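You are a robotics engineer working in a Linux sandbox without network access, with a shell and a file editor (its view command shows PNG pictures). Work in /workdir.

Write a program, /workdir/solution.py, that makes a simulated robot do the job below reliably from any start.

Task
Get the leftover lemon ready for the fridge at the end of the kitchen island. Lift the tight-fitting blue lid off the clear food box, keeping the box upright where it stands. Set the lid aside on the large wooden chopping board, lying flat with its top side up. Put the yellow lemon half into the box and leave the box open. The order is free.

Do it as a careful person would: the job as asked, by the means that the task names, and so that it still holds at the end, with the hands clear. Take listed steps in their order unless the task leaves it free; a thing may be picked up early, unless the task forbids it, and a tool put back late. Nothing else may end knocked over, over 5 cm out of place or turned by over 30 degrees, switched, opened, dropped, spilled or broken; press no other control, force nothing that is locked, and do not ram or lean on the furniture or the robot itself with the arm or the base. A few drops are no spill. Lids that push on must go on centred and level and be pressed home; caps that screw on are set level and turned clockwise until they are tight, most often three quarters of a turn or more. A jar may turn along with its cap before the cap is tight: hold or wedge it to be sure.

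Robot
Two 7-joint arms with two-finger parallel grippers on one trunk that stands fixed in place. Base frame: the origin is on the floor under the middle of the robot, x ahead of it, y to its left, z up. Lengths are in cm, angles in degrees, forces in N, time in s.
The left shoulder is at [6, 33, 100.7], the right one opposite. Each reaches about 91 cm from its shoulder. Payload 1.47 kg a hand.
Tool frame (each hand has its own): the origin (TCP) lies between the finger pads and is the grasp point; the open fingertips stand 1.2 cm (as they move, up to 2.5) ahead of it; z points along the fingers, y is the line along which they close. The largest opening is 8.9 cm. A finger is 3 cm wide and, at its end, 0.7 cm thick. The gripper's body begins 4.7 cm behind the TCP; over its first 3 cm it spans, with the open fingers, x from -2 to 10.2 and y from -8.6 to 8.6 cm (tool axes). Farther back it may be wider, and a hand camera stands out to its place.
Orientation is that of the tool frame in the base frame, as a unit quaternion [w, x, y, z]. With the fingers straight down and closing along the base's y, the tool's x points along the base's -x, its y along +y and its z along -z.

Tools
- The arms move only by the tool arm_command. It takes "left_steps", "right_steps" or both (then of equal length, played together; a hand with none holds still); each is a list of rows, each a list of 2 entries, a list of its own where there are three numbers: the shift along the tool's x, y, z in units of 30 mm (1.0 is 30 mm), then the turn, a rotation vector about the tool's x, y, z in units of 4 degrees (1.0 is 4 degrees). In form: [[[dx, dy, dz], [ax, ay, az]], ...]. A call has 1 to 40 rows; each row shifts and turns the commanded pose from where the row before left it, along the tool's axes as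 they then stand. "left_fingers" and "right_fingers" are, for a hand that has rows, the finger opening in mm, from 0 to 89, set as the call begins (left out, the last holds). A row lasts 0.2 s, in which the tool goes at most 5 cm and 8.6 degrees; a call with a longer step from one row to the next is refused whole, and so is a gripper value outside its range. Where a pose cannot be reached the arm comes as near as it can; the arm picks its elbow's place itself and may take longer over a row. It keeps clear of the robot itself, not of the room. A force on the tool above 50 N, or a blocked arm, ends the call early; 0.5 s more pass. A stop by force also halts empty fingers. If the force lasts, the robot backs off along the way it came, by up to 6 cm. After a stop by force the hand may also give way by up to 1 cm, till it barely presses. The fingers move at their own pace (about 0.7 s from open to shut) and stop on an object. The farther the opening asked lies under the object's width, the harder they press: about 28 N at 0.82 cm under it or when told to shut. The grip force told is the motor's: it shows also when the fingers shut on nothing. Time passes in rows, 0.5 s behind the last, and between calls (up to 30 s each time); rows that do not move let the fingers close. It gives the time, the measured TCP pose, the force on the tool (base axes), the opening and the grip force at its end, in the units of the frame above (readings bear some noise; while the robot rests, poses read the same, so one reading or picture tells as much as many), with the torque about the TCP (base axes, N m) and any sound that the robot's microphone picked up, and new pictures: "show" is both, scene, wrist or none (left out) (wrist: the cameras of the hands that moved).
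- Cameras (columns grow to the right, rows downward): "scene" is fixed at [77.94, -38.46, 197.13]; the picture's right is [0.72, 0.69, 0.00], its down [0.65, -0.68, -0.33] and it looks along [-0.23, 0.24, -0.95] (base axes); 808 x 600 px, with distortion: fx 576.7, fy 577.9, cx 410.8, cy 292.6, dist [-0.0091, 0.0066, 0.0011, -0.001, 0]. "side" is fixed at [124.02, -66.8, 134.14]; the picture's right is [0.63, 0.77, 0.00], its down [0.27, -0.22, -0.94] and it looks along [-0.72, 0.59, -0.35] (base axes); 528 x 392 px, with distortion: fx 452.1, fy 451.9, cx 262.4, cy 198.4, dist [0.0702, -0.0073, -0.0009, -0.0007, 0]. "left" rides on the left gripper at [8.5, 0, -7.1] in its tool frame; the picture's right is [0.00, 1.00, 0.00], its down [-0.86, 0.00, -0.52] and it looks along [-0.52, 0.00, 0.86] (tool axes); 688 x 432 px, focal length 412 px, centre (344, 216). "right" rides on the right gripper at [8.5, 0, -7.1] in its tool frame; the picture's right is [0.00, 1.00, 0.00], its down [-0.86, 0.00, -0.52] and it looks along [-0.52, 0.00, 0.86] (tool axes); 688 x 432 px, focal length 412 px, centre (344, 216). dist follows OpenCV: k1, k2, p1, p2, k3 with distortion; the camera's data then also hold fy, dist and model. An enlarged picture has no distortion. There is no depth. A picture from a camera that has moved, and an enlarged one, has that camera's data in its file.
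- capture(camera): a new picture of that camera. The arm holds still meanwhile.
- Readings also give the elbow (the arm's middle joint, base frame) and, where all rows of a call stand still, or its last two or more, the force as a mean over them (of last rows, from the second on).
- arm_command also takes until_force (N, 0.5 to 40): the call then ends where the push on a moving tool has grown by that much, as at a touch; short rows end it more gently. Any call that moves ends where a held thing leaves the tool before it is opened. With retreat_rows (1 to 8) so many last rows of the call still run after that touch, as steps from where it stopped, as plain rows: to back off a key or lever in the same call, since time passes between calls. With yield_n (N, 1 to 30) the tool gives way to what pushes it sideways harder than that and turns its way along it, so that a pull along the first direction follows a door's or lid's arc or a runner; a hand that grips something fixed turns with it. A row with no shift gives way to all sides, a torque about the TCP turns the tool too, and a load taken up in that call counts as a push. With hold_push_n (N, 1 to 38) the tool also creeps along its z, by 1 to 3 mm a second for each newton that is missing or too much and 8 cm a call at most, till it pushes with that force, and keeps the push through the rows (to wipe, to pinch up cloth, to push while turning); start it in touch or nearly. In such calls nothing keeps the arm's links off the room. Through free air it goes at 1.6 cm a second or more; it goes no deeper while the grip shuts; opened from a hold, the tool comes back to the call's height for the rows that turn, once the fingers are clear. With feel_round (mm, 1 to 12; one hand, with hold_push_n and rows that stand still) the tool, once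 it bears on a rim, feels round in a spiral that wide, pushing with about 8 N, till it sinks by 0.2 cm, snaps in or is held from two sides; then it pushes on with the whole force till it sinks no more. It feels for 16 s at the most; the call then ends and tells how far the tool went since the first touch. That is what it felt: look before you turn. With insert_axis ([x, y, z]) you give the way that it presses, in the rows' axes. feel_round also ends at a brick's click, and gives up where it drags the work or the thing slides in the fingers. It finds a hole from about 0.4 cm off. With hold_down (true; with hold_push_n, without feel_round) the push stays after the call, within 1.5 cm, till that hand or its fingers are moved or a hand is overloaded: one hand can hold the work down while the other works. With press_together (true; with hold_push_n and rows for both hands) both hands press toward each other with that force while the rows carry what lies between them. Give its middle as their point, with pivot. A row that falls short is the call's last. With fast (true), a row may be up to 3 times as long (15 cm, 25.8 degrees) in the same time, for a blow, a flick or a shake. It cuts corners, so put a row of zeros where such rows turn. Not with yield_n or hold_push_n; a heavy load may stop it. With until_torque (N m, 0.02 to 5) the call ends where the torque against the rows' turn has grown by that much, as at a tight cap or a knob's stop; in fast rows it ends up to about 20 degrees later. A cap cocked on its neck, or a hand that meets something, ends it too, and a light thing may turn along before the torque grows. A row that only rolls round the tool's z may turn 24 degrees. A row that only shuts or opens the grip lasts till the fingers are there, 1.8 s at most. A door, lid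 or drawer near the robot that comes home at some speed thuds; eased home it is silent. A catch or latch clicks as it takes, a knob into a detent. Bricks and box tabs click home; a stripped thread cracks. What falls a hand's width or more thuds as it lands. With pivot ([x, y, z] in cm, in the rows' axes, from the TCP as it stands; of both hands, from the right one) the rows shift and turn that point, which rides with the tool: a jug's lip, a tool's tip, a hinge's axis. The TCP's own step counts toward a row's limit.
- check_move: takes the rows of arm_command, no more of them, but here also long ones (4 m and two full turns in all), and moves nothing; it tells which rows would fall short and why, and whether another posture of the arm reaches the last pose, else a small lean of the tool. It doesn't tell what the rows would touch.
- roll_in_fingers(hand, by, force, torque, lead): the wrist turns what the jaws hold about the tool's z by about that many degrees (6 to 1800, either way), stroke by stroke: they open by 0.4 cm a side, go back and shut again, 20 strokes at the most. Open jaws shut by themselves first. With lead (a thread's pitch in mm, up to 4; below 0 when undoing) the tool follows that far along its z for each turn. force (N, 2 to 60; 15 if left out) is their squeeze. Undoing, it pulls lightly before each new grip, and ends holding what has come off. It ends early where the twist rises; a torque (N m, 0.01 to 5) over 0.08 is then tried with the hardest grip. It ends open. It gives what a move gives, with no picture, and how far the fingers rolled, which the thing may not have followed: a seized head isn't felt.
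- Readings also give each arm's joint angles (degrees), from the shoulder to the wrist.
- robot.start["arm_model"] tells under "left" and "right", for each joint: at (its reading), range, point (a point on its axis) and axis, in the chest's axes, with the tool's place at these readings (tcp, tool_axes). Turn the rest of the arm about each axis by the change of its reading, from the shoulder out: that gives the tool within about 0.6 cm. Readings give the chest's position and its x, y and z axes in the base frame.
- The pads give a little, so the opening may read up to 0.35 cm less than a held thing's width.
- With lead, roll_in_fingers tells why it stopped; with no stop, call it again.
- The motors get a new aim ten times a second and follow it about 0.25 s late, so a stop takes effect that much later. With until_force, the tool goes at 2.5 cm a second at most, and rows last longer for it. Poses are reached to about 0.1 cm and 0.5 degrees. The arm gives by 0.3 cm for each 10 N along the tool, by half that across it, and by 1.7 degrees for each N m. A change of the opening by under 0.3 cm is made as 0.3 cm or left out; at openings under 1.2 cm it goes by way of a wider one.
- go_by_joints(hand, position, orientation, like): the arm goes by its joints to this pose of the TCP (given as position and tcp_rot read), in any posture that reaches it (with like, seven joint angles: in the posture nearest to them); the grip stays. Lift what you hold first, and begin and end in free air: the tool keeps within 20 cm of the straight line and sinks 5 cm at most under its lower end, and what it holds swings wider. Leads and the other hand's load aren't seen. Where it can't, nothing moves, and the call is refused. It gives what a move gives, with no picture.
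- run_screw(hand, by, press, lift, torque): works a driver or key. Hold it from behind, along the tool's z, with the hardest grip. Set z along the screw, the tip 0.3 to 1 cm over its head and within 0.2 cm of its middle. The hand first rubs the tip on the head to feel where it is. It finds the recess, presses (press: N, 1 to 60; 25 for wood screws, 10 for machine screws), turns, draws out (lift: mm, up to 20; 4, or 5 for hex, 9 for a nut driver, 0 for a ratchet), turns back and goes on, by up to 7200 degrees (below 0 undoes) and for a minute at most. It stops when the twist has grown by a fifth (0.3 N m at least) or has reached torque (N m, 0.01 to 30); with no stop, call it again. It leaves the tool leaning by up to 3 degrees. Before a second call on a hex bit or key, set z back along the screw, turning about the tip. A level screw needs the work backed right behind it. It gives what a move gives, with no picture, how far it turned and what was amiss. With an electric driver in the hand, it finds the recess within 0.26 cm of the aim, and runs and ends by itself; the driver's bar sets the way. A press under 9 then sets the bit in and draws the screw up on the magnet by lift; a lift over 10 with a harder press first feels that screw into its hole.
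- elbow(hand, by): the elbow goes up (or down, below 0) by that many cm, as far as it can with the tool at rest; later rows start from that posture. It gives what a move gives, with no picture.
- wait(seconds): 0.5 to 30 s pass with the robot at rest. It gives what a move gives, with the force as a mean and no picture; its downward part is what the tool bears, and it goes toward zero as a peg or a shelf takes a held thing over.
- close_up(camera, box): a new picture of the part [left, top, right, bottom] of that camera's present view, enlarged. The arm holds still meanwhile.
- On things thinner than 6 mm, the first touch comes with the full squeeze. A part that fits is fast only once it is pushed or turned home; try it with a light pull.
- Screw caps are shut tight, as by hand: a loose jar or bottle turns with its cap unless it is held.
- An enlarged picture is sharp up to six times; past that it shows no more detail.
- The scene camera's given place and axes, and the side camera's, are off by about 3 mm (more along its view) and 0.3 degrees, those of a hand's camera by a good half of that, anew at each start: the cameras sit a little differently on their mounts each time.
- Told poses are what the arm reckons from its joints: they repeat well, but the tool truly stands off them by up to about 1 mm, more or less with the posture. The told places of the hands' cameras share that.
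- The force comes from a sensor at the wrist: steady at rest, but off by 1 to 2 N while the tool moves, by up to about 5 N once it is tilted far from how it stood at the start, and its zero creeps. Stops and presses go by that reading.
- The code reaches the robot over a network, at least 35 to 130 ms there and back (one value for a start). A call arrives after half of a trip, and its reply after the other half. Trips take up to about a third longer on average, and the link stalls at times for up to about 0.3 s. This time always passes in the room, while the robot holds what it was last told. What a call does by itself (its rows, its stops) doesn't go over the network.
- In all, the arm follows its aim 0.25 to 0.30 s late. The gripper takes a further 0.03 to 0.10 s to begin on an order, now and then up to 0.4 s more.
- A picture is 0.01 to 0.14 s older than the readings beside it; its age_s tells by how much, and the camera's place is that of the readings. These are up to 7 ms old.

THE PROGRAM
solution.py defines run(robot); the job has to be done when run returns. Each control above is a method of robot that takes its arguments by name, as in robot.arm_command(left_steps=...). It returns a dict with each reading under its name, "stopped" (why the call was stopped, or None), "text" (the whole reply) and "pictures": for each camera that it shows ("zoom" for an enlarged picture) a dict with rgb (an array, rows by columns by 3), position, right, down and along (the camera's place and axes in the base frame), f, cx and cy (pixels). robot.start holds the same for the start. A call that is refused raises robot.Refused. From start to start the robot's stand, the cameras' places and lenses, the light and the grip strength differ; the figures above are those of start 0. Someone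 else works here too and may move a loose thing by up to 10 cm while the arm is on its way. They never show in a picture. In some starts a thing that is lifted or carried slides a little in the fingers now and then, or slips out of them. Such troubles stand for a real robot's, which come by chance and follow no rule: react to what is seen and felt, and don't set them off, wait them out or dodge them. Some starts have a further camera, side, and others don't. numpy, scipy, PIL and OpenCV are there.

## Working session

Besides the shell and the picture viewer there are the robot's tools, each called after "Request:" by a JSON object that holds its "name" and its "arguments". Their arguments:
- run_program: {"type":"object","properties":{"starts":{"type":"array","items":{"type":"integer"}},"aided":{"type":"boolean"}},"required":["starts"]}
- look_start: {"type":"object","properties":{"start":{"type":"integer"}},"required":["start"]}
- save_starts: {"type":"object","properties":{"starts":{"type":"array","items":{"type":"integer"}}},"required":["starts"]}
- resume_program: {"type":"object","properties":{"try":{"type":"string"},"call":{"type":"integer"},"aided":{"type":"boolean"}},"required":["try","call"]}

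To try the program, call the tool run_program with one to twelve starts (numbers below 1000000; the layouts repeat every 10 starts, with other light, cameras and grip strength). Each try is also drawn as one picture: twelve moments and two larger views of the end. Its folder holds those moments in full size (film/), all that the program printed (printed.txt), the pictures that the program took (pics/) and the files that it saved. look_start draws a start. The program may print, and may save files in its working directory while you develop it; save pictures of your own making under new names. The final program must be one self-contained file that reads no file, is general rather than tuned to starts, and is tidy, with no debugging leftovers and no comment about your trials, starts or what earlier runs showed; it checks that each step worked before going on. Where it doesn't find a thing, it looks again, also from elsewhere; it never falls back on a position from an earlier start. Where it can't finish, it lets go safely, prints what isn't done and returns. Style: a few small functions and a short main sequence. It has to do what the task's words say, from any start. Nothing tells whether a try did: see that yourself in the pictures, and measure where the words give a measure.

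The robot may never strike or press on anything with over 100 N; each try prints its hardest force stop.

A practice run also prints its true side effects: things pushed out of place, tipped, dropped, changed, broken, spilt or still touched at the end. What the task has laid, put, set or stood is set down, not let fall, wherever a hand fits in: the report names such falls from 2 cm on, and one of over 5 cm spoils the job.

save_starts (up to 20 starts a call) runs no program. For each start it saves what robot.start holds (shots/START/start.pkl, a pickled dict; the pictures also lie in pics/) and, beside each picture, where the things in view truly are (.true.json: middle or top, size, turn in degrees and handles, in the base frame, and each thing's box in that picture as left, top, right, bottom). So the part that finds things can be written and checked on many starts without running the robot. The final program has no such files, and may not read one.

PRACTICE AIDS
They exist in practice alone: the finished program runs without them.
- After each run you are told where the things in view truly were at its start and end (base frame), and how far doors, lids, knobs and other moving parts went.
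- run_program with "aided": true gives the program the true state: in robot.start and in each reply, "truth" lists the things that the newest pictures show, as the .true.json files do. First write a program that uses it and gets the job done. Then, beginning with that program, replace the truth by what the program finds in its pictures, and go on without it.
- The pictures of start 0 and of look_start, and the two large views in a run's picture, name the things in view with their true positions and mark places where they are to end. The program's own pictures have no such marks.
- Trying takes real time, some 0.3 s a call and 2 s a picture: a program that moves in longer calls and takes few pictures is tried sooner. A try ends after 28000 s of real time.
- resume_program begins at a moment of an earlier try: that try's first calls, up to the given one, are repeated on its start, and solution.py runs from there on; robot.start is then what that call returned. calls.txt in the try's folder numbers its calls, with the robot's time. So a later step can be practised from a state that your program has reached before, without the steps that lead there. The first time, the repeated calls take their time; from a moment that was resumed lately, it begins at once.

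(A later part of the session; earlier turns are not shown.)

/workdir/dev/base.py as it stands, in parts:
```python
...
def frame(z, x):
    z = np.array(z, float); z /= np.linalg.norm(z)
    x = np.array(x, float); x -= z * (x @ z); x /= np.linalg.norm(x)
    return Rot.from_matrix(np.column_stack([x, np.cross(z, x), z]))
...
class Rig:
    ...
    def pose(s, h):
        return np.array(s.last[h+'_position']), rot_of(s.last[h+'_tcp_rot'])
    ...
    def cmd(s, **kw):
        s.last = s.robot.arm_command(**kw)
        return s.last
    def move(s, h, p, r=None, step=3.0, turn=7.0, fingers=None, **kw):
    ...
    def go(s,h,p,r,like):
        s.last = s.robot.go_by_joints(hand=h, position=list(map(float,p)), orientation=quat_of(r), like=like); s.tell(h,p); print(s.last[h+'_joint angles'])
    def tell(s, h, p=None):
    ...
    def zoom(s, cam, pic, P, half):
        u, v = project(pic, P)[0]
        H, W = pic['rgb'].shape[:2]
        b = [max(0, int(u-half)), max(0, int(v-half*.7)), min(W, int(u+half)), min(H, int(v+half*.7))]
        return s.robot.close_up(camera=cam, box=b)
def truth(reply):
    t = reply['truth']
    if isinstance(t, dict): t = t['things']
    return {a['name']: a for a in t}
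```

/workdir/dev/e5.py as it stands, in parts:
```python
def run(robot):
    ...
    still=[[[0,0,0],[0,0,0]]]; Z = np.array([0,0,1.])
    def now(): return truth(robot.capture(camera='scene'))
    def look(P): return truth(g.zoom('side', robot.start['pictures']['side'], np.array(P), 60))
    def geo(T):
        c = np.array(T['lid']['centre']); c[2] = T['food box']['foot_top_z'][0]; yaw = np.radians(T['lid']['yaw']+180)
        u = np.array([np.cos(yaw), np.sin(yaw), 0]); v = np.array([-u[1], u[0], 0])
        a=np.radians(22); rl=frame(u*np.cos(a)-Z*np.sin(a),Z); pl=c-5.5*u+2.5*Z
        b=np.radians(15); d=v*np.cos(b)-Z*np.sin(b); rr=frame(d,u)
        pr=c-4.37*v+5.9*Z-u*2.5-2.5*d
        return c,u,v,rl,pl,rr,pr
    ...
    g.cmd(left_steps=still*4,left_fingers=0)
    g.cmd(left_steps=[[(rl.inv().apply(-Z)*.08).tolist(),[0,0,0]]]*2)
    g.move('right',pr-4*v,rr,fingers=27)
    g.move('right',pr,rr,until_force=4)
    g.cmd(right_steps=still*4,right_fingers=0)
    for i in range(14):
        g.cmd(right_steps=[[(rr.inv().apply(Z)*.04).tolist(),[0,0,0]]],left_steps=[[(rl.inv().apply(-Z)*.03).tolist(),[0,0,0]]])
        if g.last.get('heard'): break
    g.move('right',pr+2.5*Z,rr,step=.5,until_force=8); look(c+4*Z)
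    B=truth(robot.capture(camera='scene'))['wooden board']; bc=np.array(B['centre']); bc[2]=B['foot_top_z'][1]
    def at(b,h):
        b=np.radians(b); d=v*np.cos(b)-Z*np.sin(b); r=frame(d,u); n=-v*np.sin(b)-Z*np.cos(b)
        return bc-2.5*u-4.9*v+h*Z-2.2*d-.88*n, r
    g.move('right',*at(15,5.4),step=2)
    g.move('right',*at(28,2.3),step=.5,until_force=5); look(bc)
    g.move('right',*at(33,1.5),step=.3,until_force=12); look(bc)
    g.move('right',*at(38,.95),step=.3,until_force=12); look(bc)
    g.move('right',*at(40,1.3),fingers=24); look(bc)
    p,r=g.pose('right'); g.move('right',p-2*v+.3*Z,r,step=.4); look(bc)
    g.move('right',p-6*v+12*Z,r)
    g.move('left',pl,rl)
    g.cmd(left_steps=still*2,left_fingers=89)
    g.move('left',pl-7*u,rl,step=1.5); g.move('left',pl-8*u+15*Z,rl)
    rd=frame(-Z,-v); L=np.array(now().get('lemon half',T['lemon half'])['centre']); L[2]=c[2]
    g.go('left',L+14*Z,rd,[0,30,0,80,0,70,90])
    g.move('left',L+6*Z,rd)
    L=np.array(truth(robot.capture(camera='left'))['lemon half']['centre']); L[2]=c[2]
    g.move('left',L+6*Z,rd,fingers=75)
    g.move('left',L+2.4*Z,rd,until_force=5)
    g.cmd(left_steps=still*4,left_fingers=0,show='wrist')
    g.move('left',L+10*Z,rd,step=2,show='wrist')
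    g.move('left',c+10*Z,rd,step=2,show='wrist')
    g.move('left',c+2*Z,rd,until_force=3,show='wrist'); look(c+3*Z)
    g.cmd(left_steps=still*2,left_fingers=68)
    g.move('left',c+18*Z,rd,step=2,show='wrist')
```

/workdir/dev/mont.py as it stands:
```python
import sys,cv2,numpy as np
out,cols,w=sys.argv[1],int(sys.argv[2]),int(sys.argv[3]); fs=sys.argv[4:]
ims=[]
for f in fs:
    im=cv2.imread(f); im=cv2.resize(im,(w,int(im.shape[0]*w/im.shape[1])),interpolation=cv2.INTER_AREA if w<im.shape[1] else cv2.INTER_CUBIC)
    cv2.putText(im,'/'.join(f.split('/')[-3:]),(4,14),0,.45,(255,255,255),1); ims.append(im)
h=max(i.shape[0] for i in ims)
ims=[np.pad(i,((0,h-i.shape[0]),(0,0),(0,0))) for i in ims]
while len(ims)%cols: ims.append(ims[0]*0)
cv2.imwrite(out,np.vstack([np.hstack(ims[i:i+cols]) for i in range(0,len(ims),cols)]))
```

```bash
cd /workdir; R=$(ls -d runs/* | tail -1); ls $R; tail -n +14 $R/log.txt;  python3 dev/mont.py /tmp/a.png 4 480 $(ls $R/pics/*zoom.png | tail -6) $(ls $R/pics/*left.png | tail -6)
```

```text
calls.txt
film
film.png
log.txt
pics
printed.txt
solution.py
        orange half ([90.7, 15.3, 93.1], 87.0, 0)
#7 t15.8 cmd left_fingers=0 | L [51.33, -0.67, 93.72] F[0.0, 0.0, 0.3] g7.84/27.8
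#8 t16.7 cmd  | L [51.34, -0.69, 93.72] F[-2.7, 2.1, 8.6] g7.84/28.2
#9 t18.1 cmd right_fingers=27 | R [53.74, -11.47, 97.84] F[0.2, -1.8, -0.1] g2.67/0.0
        food box ([56.8, -1.0, 94.3], 177.0, 0)
        lid ([56.8, -1.0, 97.2], 177.0, 0)
#10 t20.4 cmd until_force=4 | R [53.97, -7.54, 97.71] F[0.3, -1.9, -0.2] g2.67/0.1
#11 t22.4 cmd right_fingers=0 | R [53.96, -7.54, 97.76] F[0.7, -1.2, 1.4] g1.81/28.2
        food box ([56.9, -1.0, 94.3], 177.0, 0)
        lid ([56.9, -1.0, 97.2], 177.0, 0)
#12 t23.2 cmd  | L [51.4, -0.72, 93.74] F[-1.1, 0.8, 9.2] g7.84/28.3 | R [53.96, -7.54, 97.76] F[1.0, -1.3, 0.4] g1.81/27.9
        lid ([56.8, -1.0, 97.2], 177.0, 0)
#13 t24.0 cmd  | L [51.4, -0.72, 93.75] F[-1.8, 1.7, 9.6] g7.84/27.7 | R [53.95, -7.53, 97.79] F[1.6, -1.4, -4.2] g1.81/27.6
#14 t24.8 cmd  | L [51.42, -0.74, 93.76] F[-2.3, 2.0, 11.6] g7.84/28.0 | R [53.96, -7.53, 97.84] F[1.7, -1.7, -6.8] g1.81/28.2
        food box ([56.9, -1.0, 94.3], 177.0, 1)
        lid ([56.8, -1.0, 97.2], 177.0, 1)
#15 t25.6 cmd  | L [51.44, -0.8, 93.78] F[-2.0, 1.8, 12.0] g7.84/27.8 | R [53.97, -7.56, 97.95] F[1.9, -2.5, -9.6] g1.81/27.8
        food box ([56.9, -1.0, 94.4], 177.0, 1)
        lid ([56.9, -1.0, 97.3], 177.0, 1)
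#16 t26.4 cmd  | L [51.47, -0.74, 93.74] F[-0.6, 2.7, 13.8] g7.84/27.6 | R [54.04, -7.58, 98.5] F[1.8, -3.7, -0.9] g1.81/27.9 HEARD pop
        food box ([56.9, -1.0, 94.3], 177.0, 0)
        lid ([56.9, -1.0, 97.9], 177.0, 1)
#17 t27.8 cmd until_force=8 | R [53.98, -7.55, 98.74] F[1.0, -2.5, 0.4] g1.81/28.0 STOP stopped in row 4 (right hand): the force on the tool changed by as much as was asked; the commanded pose now l
        food box ([56.9, -1.0, 94.3], 177.0, 1)
        lid ([56.9, -1.0, 98.0], 177.0, 2)
#18 t-1.0 close_up camera=side
#19 t-1.0 capture camera=scene
#20 t29.6 cmd  | R [53.73, -16.09, 98.95] F[0.4, -1.9, -0.3] g0.0/22.4 STOP stopped in row 5 (right hand): the held thing left the tool; the commanded pose is now the measured one
        food box ([56.9, -1.0, 94.3], 177.0, 0)
        lid ([56.9, -1.0, 97.3], 177.0, 0)
#21 t38.1 cmd until_force=5 | R [53.11, -35.82, 97.92] F[0.2, -1.4, 0.0] g0.0/23.0
#22 t41.8 cmd until_force=5 | R [52.85, -43.18, 97.42] F[0.0, -1.5, -0.3] g0.0/22.4
#23 t-1.0 close_up camera=side
#24 t43.1 cmd until_force=12 | R [53.12, -43.04, 96.95] F[0.4, -1.4, 0.2] g0.0/22.6
#25 t-1.0 close_up camera=side
#26 t44.2 cmd until_force=12 | R [53.02, -42.83, 96.36] F[0.4, -1.4, 0.0] g0.0/22.6
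#27 t-1.0 close_up camera=side
#28 t45.6 cmd right_fingers=24 | R [53.12, -42.74, 96.75] F[-0.1, -1.1, -0.1] g2.39/0.1
#29 t-1.0 close_up camera=side
#30 t47.5 cmd  | R [52.96, -44.76, 97.09] F[0.2, -1.2, -0.1] g2.39/0.0
#31 t-1.0 close_up camera=side
#32 t49.1 cmd  | R [52.92, -48.75, 108.67] F[0.2, -1.2, 0.0] g2.39/0.1
#33 t49.9 cmd  | L [51.3, -0.6, 93.78] F[1.1, 0.0, 0.9] g7.84/27.9
        food box ([56.8, -0.9, 94.3], 177.0, 0)
        lid ([56.8, -0.9, 97.3], 177.0, 0)
#34 t51.1 cmd left_fingers=89 | L [51.3, -0.61, 93.79] F[0.7, 0.1, 0.3] g8.88/0.0
        lid ([56.8, -0.8, 97.3], 177.0, 0)
#35 t52.6 cmd  | L [44.33, -0.27, 93.61] F[0.4, 0.0, 0.5] g8.88/0.0
#36 t54.4 cmd  | L [43.26, -0.1, 108.79] F[0.5, 0.1, 0.1] g8.88/0.2
#37 t-1.0 capture camera=scene
#38 go_by_joints REFUSED it found no way there; nothing moved
```

View /tmp/a.png

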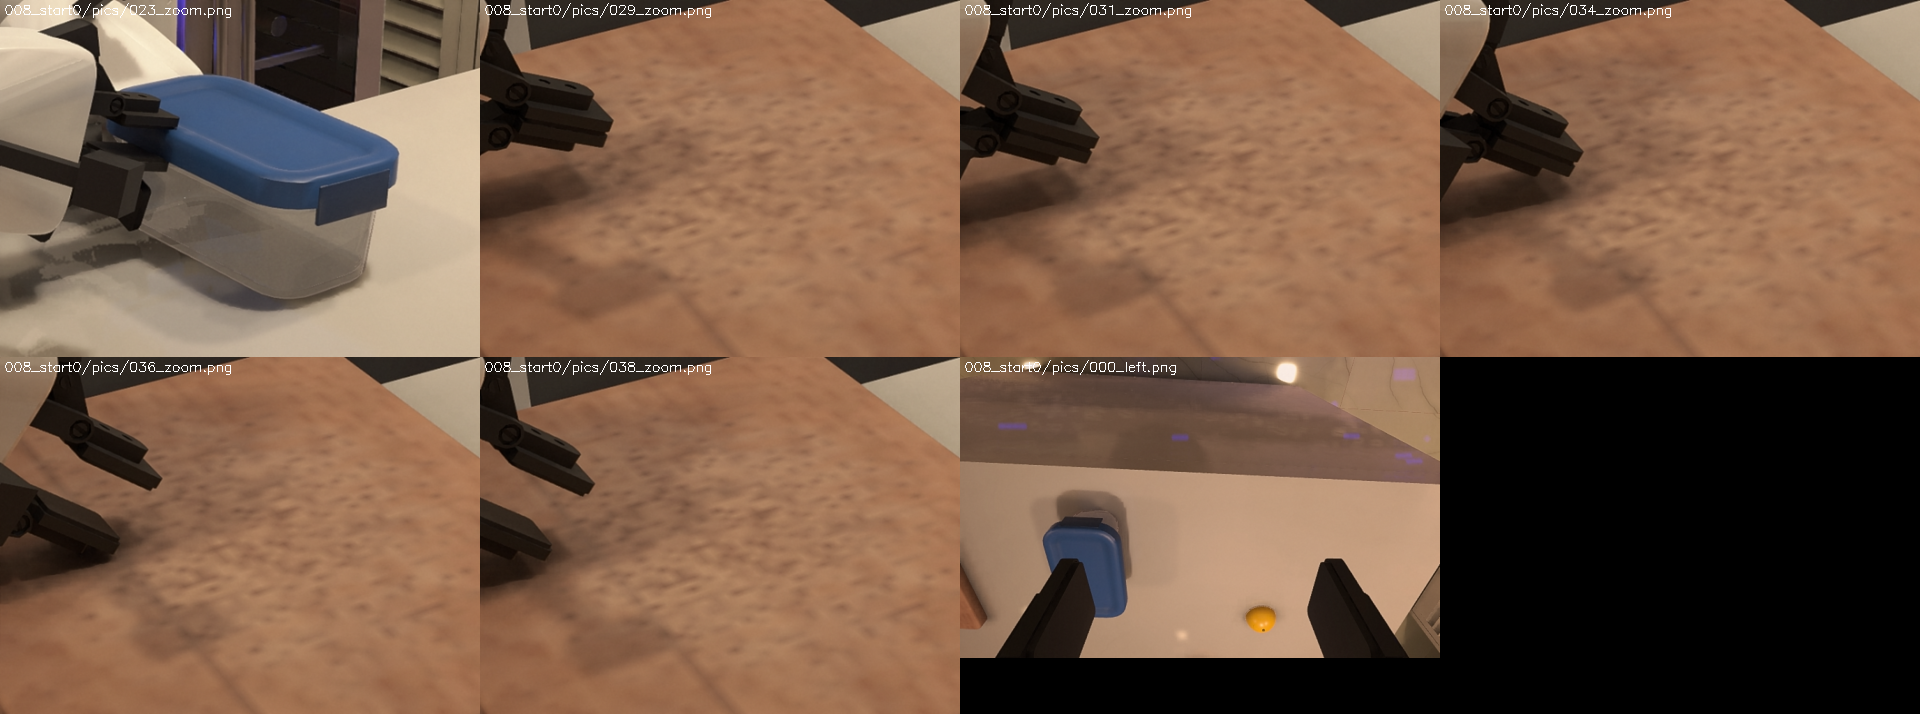

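```bash
cd /workdir; python3 - <<'EOF'
s=open('dev/e5.py').read()
s=s.replace("pr=c-4.37*v","pr=c-4.15*v")
s=s.replace("""    g.move('right',pr+2.5*Z,rr,step=.5,until_force=8); look(c+4*Z)
    B=truth(robot.capture(camera='scene'))['wooden board']""","""    def tip(b,P):
        b=np.radians(b); d=v*np.cos(b)-Z*np.sin(b); r=frame(d,u); n=-v*np.sin(b)-Z*np.cos(b)
        return P-2.5*d-.9*n, r
    P0=pr-tip(15,0*Z)[0]
    g.move('right',*tip(7,P0+.5*Z),turn=2)
    g.move('right',*tip(7,P0+.5*Z-.7*v),step=.2)
    g.move('right',*tip(9,P0+2.5*Z-1.0*v),step=.4)
    B=truth(g.last).get('wooden board',T['wooden board'])""")
s=s.replace("def now(): return truth(robot.capture(camera='scene'))","def now(): return {**T,**truth(g.last)}")
s=s.replace("def look(P): return truth(g.zoom('side', robot.start['pictures']['side'], np.array(P), 60))","def look(P): return now()")
s=s.replace("rd=frame(-Z,-v)","rd=frame(-Z,v)").replace("g.go('left',L+14*Z,rd,[0,30,0,80,0,70,90])","g.move('left',L+18*Z,rd)")
s=s.replace("-2.2*d-.88*n","-1.95*d-.9*n")
open('dev/e5.py','w').write(s)
EOF
cat dev/base.py dev/e5.py dev/spy.py > solution.py
```

```text
(no output)
```

Request:
{"name": "run_program", "arguments": {"starts": [0], "aided": true}}

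```text
start 0: the program ran to its end; ended at 73 s after 39 calls; force stops 0; side effects: none; picture: runs/009_start0/film.png
truly, at the start (base frame, cm): food box middle [56.8, -0.9, 94.3], turned 177.0 degrees; lid middle [56.8, -0.9, 97.2], turned 177.0 degrees; wooden board middle [55.9, -36.9, 92.3], turned 177.0 degrees; lemon half middle [73.2, 26.3, 92.7], turned 87.0 degrees
truly, at the end (base frame, cm): food box middle [56.8, -1.0, 94.3], turned 176.0 degrees; lid middle [55.0, -33.4, 95.3], turned -175.0 degrees; wooden board middle [55.9, -36.9, 92.3], turned 177.0 degrees; lemon half middle [56.8, -1.0, 93.1], turned 87.0 degrees; orange half middle [90.7, 15.3, 93.1], turned 87.0 degrees
[50.3, -16.0, 6.5, 139.1, -87.4, 47.3, 115.6]
[10.6, 3.5, -15.0, 118.8, 77.3, 83.6, -31.6]
```

```bash
cd /workdir; R=$(ls -d runs/* | tail -1); sed -n '/HEARD pop/,$p' $R/log.txt;  python3 dev/mont.py /tmp/a.png 3 600 $(ls $R/pics/*left.png | tail -6)
```

```text
#14 t25.2 cmd  | L [51.41, -0.71, 93.79] F[-0.9, 1.4, 11.5] g7.84/28.2 | R [53.98, -7.36, 98.19] F[0.5, -3.0, -5.6] g1.83/27.8 HEARD pop
        food box ([56.9, -1.0, 94.3], 177.0, 1)
        lid ([56.9, -0.9, 97.6], 177.0, 1)
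#15 t26.6 cmd  | R [53.96, -7.55, 97.9] F[1.7, -2.8, -5.6] g1.81/27.7
        food box ([56.9, -1.0, 94.3], 177.0, 0)
        lid ([56.9, -1.1, 98.1], 177.0, 6)
#16 t28.0 cmd  | R [53.85, -8.12, 98.03] F[0.4, -1.9, -0.1] g1.81/28.0
        food box ([56.9, -1.2, 94.3], 177.0, 0)
        lid ([56.8, -1.6, 98.4], 177.0, 7)
#17 t29.8 cmd  | R [53.94, -8.49, 100.02] F[0.5, -1.9, -0.4] g1.81/27.6
        lid ([56.9, -2.0, 100.1], 177.0, 5)
#18 t33.9 cmd  | R [53.07, -43.34, 100.11] F[0.6, -1.9, -0.1] g1.81/28.2
        food box ([56.8, -1.1, 94.3], 177.0, 0)
        lid ([56.0, -36.9, 99.4], 177.0, 1)
#19 t36.1 cmd until_force=5 | R [53.1, -42.87, 97.78] F[0.7, -1.5, -0.1] g1.81/27.9 STOP stopped in row 6 (right hand): the force on the tool changed by as much as was asked; the commanded pose now l
        lid ([56.0, -36.7, 95.8], 177.0, 13)
#20 t37.6 cmd until_force=12 | R [53.07, -42.99, 96.72] F[0.3, -1.4, -0.3] g0.0/22.1 STOP stopped in row 4 (right hand): the held thing left the tool; the commanded pose is now the measured one
        lid ([55.0, -33.4, 95.3], -175.0, 0)
#21 t38.6 cmd until_force=12 | R [53.15, -42.61, 96.23] F[0.4, -1.1, -0.1] g0.0/22.8
        food box ([56.9, -1.1, 94.3], 177.0, 0)
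#22 t39.9 cmd right_fingers=24 | R [53.12, -42.59, 96.65] F[0.3, -1.3, 0.0] g2.39/0.1
        food box ([56.8, -1.1, 94.3], 177.0, 0)
#23 t41.7 cmd  | R [52.96, -44.66, 96.93] F[0.2, -1.2, 0.0] g2.39/0.0
#24 t43.3 cmd  | R [52.86, -48.46, 108.61] F[0.5, -1.1, -0.4] g2.39/0.1
        food box ([56.9, -1.1, 94.3], 177.0, 0)
#25 t44.1 cmd  | L [51.29, -0.68, 93.78] F[0.6, -0.2, 2.4] g7.84/27.9
        food box ([56.8, -1.0, 94.3], 177.0, 0)
#26 t45.2 cmd left_fingers=89 | L [51.28, -0.65, 93.71] F[0.6, 0.1, 0.3] g8.83/0.0
        food box ([56.8, -1.0, 94.3], 176.0, 0)
#27 t46.8 cmd  | L [44.34, -0.19, 93.65] F[0.5, 0.2, 0.4] g8.83/0.1
#28 t48.6 cmd  | L [43.27, -0.15, 108.76] F[0.1, 0.5, 0.3] g8.83/0.0
#29 t53.1 cmd  | L [70.84, 24.24, 109.07] F[0.1, 0.2, 0.3] g8.83/0.1
#30 t54.9 cmd  | L [73.21, 26.25, 97.13] F[0.1, 0.1, 0.4] g8.83/0.1
#31 t-1.0 capture camera=left
#32 t57.1 cmd left_fingers=75 | L [73.22, 26.26, 97.19] F[0.0, -0.4, 0.4] g7.43/0.1
#33 t59.1 cmd until_force=5 | L [73.19, 26.37, 93.69] F[-0.2, 0.4, 0.8] g7.43/0.0
#34 t60.7 cmd left_fingers=0 show=wrist | L [73.19, 26.38, 93.63] F[-0.3, 0.3, 0.2] g4.8/23.2
        lemon half ([73.1, 26.3, 92.7], 87.0, 0)
#35 t62.1 cmd show=wrist | L [73.19, 26.28, 101.2] F[0.2, -0.3, -0.4] g4.76/22.8
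        lemon half ([73.2, 26.2, 100.3], 87.0, 1)
#36 t66.0 cmd show=wrist | L [56.87, -0.82, 101.3] F[0.3, -0.1, 0.4] g4.76/22.7
        lemon half ([56.8, -0.9, 100.4], 87.0, 0)
#37 t69.9 cmd until_force=3 show=wrist | L [56.82, -0.95, 94.05] F[0.0, 0.1, 1.0] g4.8/22.8 STOP stopped in row 3 (left hand): the force on the tool changed by as much as was asked; the commanded pose now li
        lemon half ([56.8, -1.0, 93.1], 87.0, 1)
#38 t71.1 cmd left_fingers=68 | L [56.82, -0.95, 94.04] F[-0.3, 0.3, 0.7] g6.8/0.0
        lemon half ([56.8, -1.0, 93.1], 87.0, 0)
#39 t73.5 cmd show=wrist | L [56.79, -0.98, 109.22] F[0.1, 0.2, 0.7] g6.8/0.0
```

View /tmp/a.png

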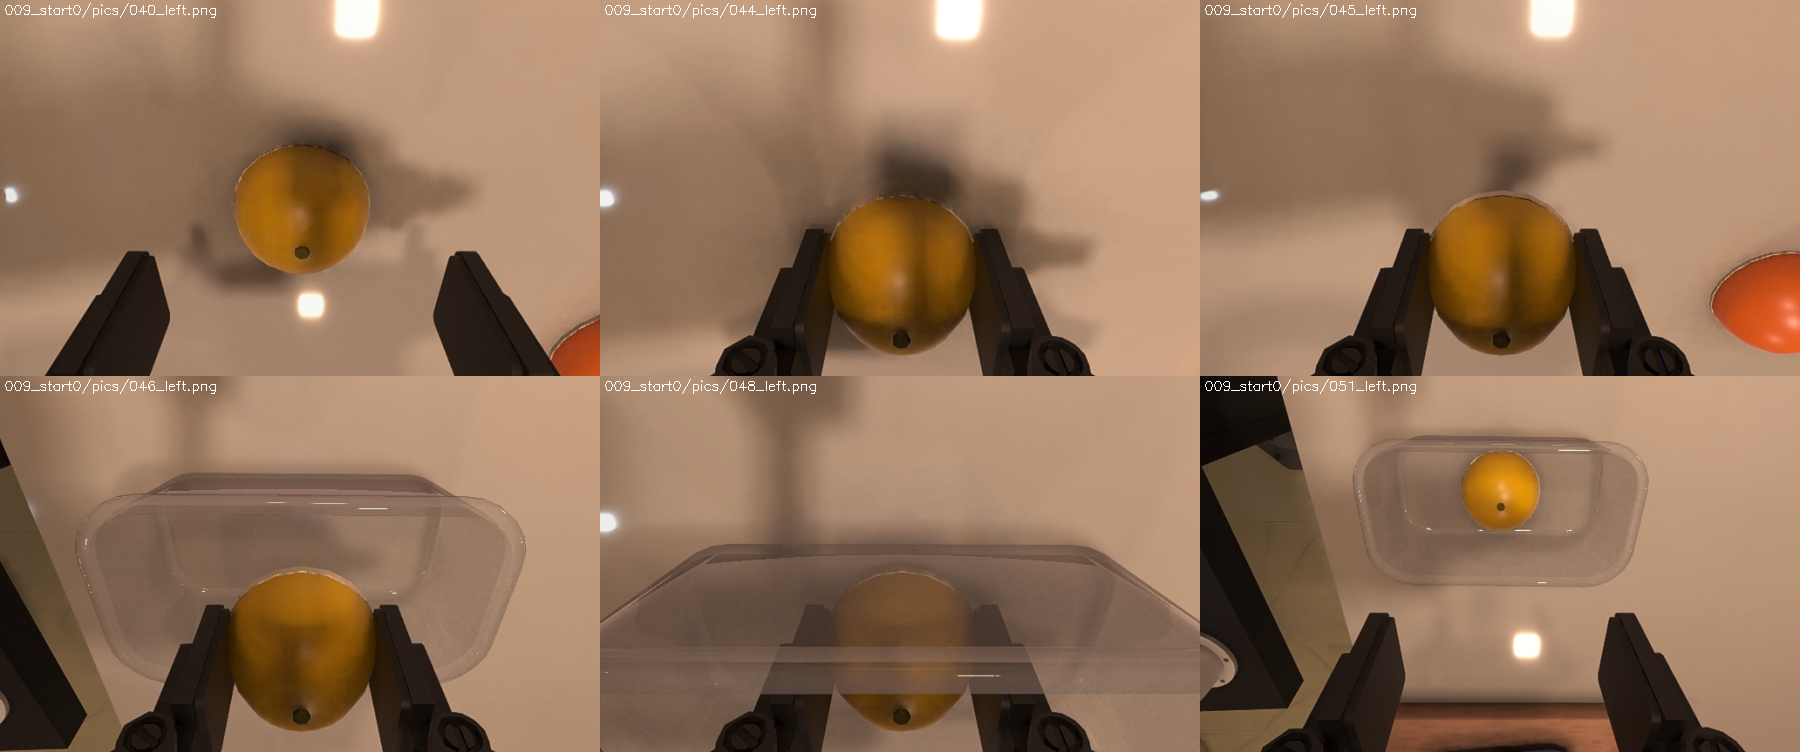

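```bash
cd /workdir; python3 - <<'EOF'
s=open('dev/e5.py').read()
a=s.index("    g.move('right',*at(28,2.3)"); b=s.index("    p,r=g.pose('right'); g.move('right',p-2*v")
s=s[:a]+"""    g.move('right',*at(27,3.4),step=.5)
    g.move('right',*at(27,2.2),step=.1,until_force=2)
    g.cmd(right_steps=still*2,right_fingers=25)
"""+s[b:]
s=s.replace(",show='wrist'","").replace("truth(robot.capture(camera='left'))","now()")
open('dev/e5.py','w').write(s)
EOF
cat dev/base.py dev/e5.py dev/spy.py | sed "s/; print(s.last\[h+'_joint angles'\])//" > solution.py
```

```text
(no output)
```

Request:
{"name": "run_program", "arguments": {"starts": [1,2,3,4,5,6,7,8,9,10,11,12], "aided": true}}

```text
start 1: the program ran to its end; ended at 72 s after 37 calls; force stops 0; side effects: none; picture: runs/010_start1/film.png
truly, at the start (base frame, cm): food box middle [56.9, 10.4, 94.7], turned -177.0 degrees; lid middle [56.9, 10.4, 97.7], turned -177.0 degrees; wooden board middle [60.1, -25.5, 92.8], turned -177.0 degrees; lemon half middle [70.2, 39.2, 93.2], turned 93.0 degrees
truly, at the end (base frame, cm): food box middle [57.0, 10.4, 94.7], turned -177.0 degrees; lid middle [60.3, -25.9, 95.8], turned -178.0 degrees; wooden board middle [60.1, -25.5, 92.8], turned -177.0 degrees; lemon half middle [56.9, 10.5, 93.6], turned 93.0 degrees; orange half middle [88.8, 30.3, 93.6], turned 93.0 degrees

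start 2: the program ran to its end; ended at 71 s after 36 calls; force stops 0; side effects: none; picture: runs/010_start2/film.png
truly, at the start (base frame, cm): food box middle [57.7, 6.3, 94.4], turned -178.0 degrees; lid middle [57.7, 6.3, 97.3], turned -178.0 degrees; wooden board middle [60.0, -29.6, 92.5], turned -178.0 degrees; lemon half middle [71.7, 34.8, 92.8], turned 92.0 degrees
truly, at the end (base frame, cm): food box middle [59.1, 6.3, 94.4], turned -179.0 degrees; lid middle [60.3, -30.3, 95.4], turned -180.0 degrees; wooden board middle [60.0, -29.6, 92.5], turned -178.0 degrees; lemon half middle [73.4, 44.7, 92.8], turned 84.0 degrees; orange half middle [90.1, 25.5, 93.2], turned 92.0 degrees

start 3: the program ran to its end; ended at 69 s after 36 calls; force stops 0; side effects: none; picture: runs/010_start3/film.png
truly, at the start (base frame, cm): food box middle [58.3, 12.7, 94.6], turned -176.0 degrees; lid middle [58.3, 12.7, 97.5], turned -176.0 degrees; wooden board middle [61.8, -23.1, 92.7], turned -176.0 degrees; lemon half middle [71.3, 41.7, 93.0], turned 94.0 degrees
truly, at the end (base frame, cm): food box middle [58.3, 12.8, 94.6], turned -176.0 degrees; lid middle [61.9, -23.6, 95.6], turned -176.0 degrees; wooden board middle [61.8, -23.1, 92.7], turned -176.0 degrees; lemon half middle [58.5, 14.1, 93.7], turned -98.0 degrees; orange half middle [89.9, 33.0, 93.4], turned 94.0 degrees

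start 4: the program crashed; ended at 36 s after 19 calls; force stops 0; side effects: food box is still touched; food box/cap is still touched; food box/cap doesn't lie flat; picture: runs/010_start4/film.png
truly, at the start (base frame, cm): food box middle [61.0, 10.9, 94.8], turned -175.0 degrees; lid middle [61.0, 10.9, 97.7], turned -175.0 degrees; wooden board middle [65.3, -24.8, 92.9], turned -175.0 degrees; lemon half middle [73.5, 40.2, 93.3], turned 95.0 degrees
truly, at the end (base frame, cm): food box middle [61.2, 10.7, 94.9], turned -175.0 degrees; lid middle [65.4, -24.6, 99.7], turned -176.0 degrees; wooden board middle [65.3, -24.8, 92.9], turned -175.0 degrees; lemon half middle [73.5, 40.2, 93.3], turned 95.0 degrees; orange half middle [92.3, 31.8, 93.7], turned 95.0 degrees; island towel cabinet top drawer middle [101.2, -30.6, 77.7], slid to 5.11 (shut 0.0, open 40.8)
truly, parts that move: island towel cabinet top drawer slides from 0 (shut) to 408 (open) mm: 51.1 at the start, 51.1 to 51.1 on the way, 51.1 at the end
Traceback (most recent call last):
  File "solution.py", line 157, in run
    _run(spy)
    ~~~~^^^^^
  File "solution.py", line 102, in run
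    g.move('right',*at(15,5.4),step=2)
    ~~~~~~^^^^^^^^^^^^^^^^^^^^^^^^^^^^
  File "solution.py", line 46, in move
    s.cmd(**{h+'_steps': rows[:40]}, **kw); rows = rows[40:]
    ~~~~~^^^^^^^^^^^^^^^^^^^^^^^^^^^^^^^^^
  File "solution.py", line 38, in cmd
    s.last = s.robot.arm_command(**kw)
             ~~~~~~~~~~~~~~~~~~~^^^^^^
  File "solution.py", line 147, in call
    s.note(name, kw, L); return L
    ~~~~~~^^^^^^^^^^^^^
  File "solution.py", line 138, in note
    k = (a['centre'], a['yaw'], a['tilt'])
                      ~^^^^^^^
KeyError: 'yaw'

start 5: the program ran to its end; ended at 73 s after 36 calls; force stops 0; side effects: none; picture: runs/010_start5/film.png
truly, at the start (base frame, cm): food box middle [59.9, 12.2, 93.6], turned -176.0 degrees; lid middle [59.9, 12.2, 96.6], turned -176.0 degrees; wooden board middle [63.7, -23.6, 91.7], turned -176.0 degrees; lemon half middle [72.7, 41.3, 92.1], turned 94.0 degrees
truly, at the end (base frame, cm): food box middle [61.3, 12.3, 93.7], turned -175.0 degrees; lid middle [64.0, -24.1, 94.7], turned -176.0 degrees; wooden board middle [63.7, -23.6, 91.7], turned -176.0 degrees; lemon half middle [78.0, 41.8, 92.1], turned 96.0 degrees; orange half middle [91.5, 32.7, 92.5], turned 94.0 degrees

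start 6: the program ran to its end; ended at 71 s after 36 calls; force stops 0; side effects: none; picture: runs/010_start6/film.png
truly, at the start (base frame, cm): food box middle [57.6, 3.1, 95.1], turned 177.0 degrees; lid middle [57.6, 3.1, 98.0], turned 177.0 degrees; wooden board middle [56.9, -32.9, 93.2], turned 177.0 degrees; lemon half middle [73.9, 30.4, 93.5], turned 87.0 degrees
truly, at the end (base frame, cm): food box middle [57.6, 3.1, 95.1], turned 177.0 degrees; lid middle [57.1, -33.2, 96.1], turned 177.0 degrees; wooden board middle [56.9, -32.9, 93.2], turned 177.0 degrees; lemon half middle [55.5, 4.4, 94.2], turned -36.0 degrees; orange half middle [91.4, 19.5, 93.9], turned 87.0 degrees

start 7: the program crashed; ended at 34 s after 17 calls; force stops 0; side effects: food box is still touched; food box/cap is still touched; picture: runs/010_start7/film.png
truly, at the start (base frame, cm): food box middle [52.6, 2.4, 94.4], turned 177.0 degrees; lid middle [52.6, 2.4, 97.3], turned 177.0 degrees; wooden board middle [51.5, -33.6, 92.5], turned 177.0 degrees; lemon half middle [69.3, 29.4, 92.8], turned 87.0 degrees
truly, at the end (base frame, cm): food box middle [52.8, 2.3, 94.5], turned 177.0 degrees; lid middle [51.7, -33.6, 99.8], turned 177.0 degrees; wooden board middle [51.5, -33.6, 92.5], turned 177.0 degrees; lemon half middle [69.3, 29.4, 92.8], turned 87.0 degrees; orange half middle [86.7, 18.4, 93.2], turned 87.0 degrees; island towel cabinet top drawer middle [86.0, -45.4, 77.3], slid to 5.84 (shut 0.0, open 40.8)
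truly, parts that move: island towel cabinet top drawer slides from 0 (shut) to 408 (open) mm: 58.4 at the start, 58.4 to 58.4 on the way, 58.4 at the end
Traceback (most recent call last):
  File "solution.py", line 157, in run
    _run(spy)
    ~~~~^^^^^
  File "solution.py", line 102, in run
    g.move('right',*at(15,5.4),step=2)
    ~~~~~~^^^^^^^^^^^^^^^^^^^^^^^^^^^^
  File "solution.py", line 46, in move
    s.cmd(**{h+'_steps': rows[:40]}, **kw); rows = rows[40:]
    ~~~~~^^^^^^^^^^^^^^^^^^^^^^^^^^^^^^^^^
  File "solution.py", line 38, in cmd
    s.last = s.robot.arm_command(**kw)
             ~~~~~~~~~~~~~~~~~~~^^^^^^
  File "solution.py", line 147, in call
    s.note(name, kw, L); return L
    ~~~~~~^^^^^^^^^^^^^
  File "solution.py", line 138, in note
    k = (a['centre'], a['yaw'], a['tilt'])
                      ~^^^^^^^
KeyError: 'yaw'

start 8: the program ran to its end; ended at 70 s after 36 calls; force stops 1, the hardest at 50 N; side effects: none; picture: runs/010_start8/film.png
truly, at the start (base frame, cm): food box middle [61.8, 8.4, 94.0], turned -179.0 degrees; lid middle [61.8, 8.4, 96.9], turned -179.0 degrees; wooden board middle [63.2, -27.5, 92.1], turned -179.0 degrees; lemon half middle [76.4, 36.6, 92.4], turned 91.0 degrees
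truly, at the end (base frame, cm): food box middle [61.0, 8.4, 94.0], turned -179.0 degrees; lid middle [63.3, -28.2, 95.0], turned -179.0 degrees; wooden board middle [63.2, -27.5, 92.1], turned -179.0 degrees; lemon half middle [76.4, 36.7, 92.4], turned 90.0 degrees; orange half middle [94.6, 26.8, 92.8], turned 91.0 degrees

start 9: the program ran to its end; ended at 74 s after 37 calls; force stops 0; side effects: none; picture: runs/010_start9/film.png
truly, at the start (base frame, cm): food box middle [56.3, 5.6, 93.6], turned -177.0 degrees; lid middle [56.3, 5.6, 96.5], turned -177.0 degrees; wooden board middle [59.1, -30.3, 91.7], turned -177.0 degrees; lemon half middle [69.9, 34.3, 92.0], turned 93.0 degrees
truly, at the end (base frame, cm): food box middle [56.3, 5.6, 93.6], turned -178.0 degrees; lid middle [59.3, -30.9, 94.6], turned -178.0 degrees; wooden board middle [59.1, -30.3, 91.7], turned -177.0 degrees; lemon half middle [56.4, 5.6, 92.4], turned 93.0 degrees; orange half middle [88.3, 25.2, 92.4], turned 93.0 degrees

start 10: the program ran to its end; ended at 70 s after 37 calls; force stops 0; side effects: none; picture: runs/010_start10/film.png
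truly, at the start (base frame, cm): food box middle [56.8, -0.9, 94.3], turned 177.0 degrees; lid middle [56.8, -0.9, 97.2], turned 177.0 degrees; wooden board middle [55.9, -36.9, 92.3], turned 177.0 degrees; lemon half middle [73.2, 26.3, 92.7], turned 87.0 degrees
truly, at the end (base frame, cm): food box middle [56.8, -0.9, 94.3], turned 177.0 degrees; lid middle [56.1, -37.6, 95.3], turned 176.0 degrees; wooden board middle [55.9, -36.9, 92.3], turned 177.0 degrees; lemon half middle [56.7, -0.9, 93.1], turned 87.0 degrees; orange half middle [90.7, 15.3, 93.1], turned 87.0 degrees

start 11: the program ran to its end; ended at 77 s after 37 calls; force stops 0; side effects: lemon half broken; picture: runs/010_start11/film.png
truly, at the start (base frame, cm): food box middle [56.9, 10.4, 94.7], turned -177.0 degrees; lid middle [56.9, 10.4, 97.7], turned -177.0 degrees; wooden board middle [60.1, -25.5, 92.8], turned -177.0 degrees; lemon half middle [70.2, 39.2, 93.2], turned 93.0 degrees
truly, at the end (base frame, cm): food box middle [57.0, 10.4, 94.8], turned -177.0 degrees; lid middle [60.2, -26.0, 95.8], turned -177.0 degrees; wooden board middle [60.1, -25.5, 92.8], turned -177.0 degrees; lemon half middle [57.0, 10.5, 93.6], turned 93.0 degrees; orange half middle [88.8, 30.3, 93.6], turned 93.0 degrees

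start 12: the program ran to its end; ended at 78 s after 37 calls; force stops 0; side effects: none; picture: runs/010_start12/film.png
truly, at the start (base frame, cm): food box middle [57.7, 6.3, 94.4], turned -178.0 degrees; lid middle [57.7, 6.3, 97.3], turned -178.0 degrees; wooden board middle [60.0, -29.6, 92.5], turned -178.0 degrees; lemon half middle [71.7, 34.8, 92.8], turned 92.0 degrees
truly, at the end (base frame, cm): food box middle [57.8, 6.2, 94.4], turned -178.0 degrees; lid middle [57.8, 6.2, 97.4], turned -178.0 degrees; wooden board middle [60.0, -29.6, 92.5], turned -178.0 degrees; lemon half middle [57.7, 6.3, 99.3], turned 92.0 degrees; orange half middle [90.1, 25.5, 93.2], turned 92.0 degrees
```

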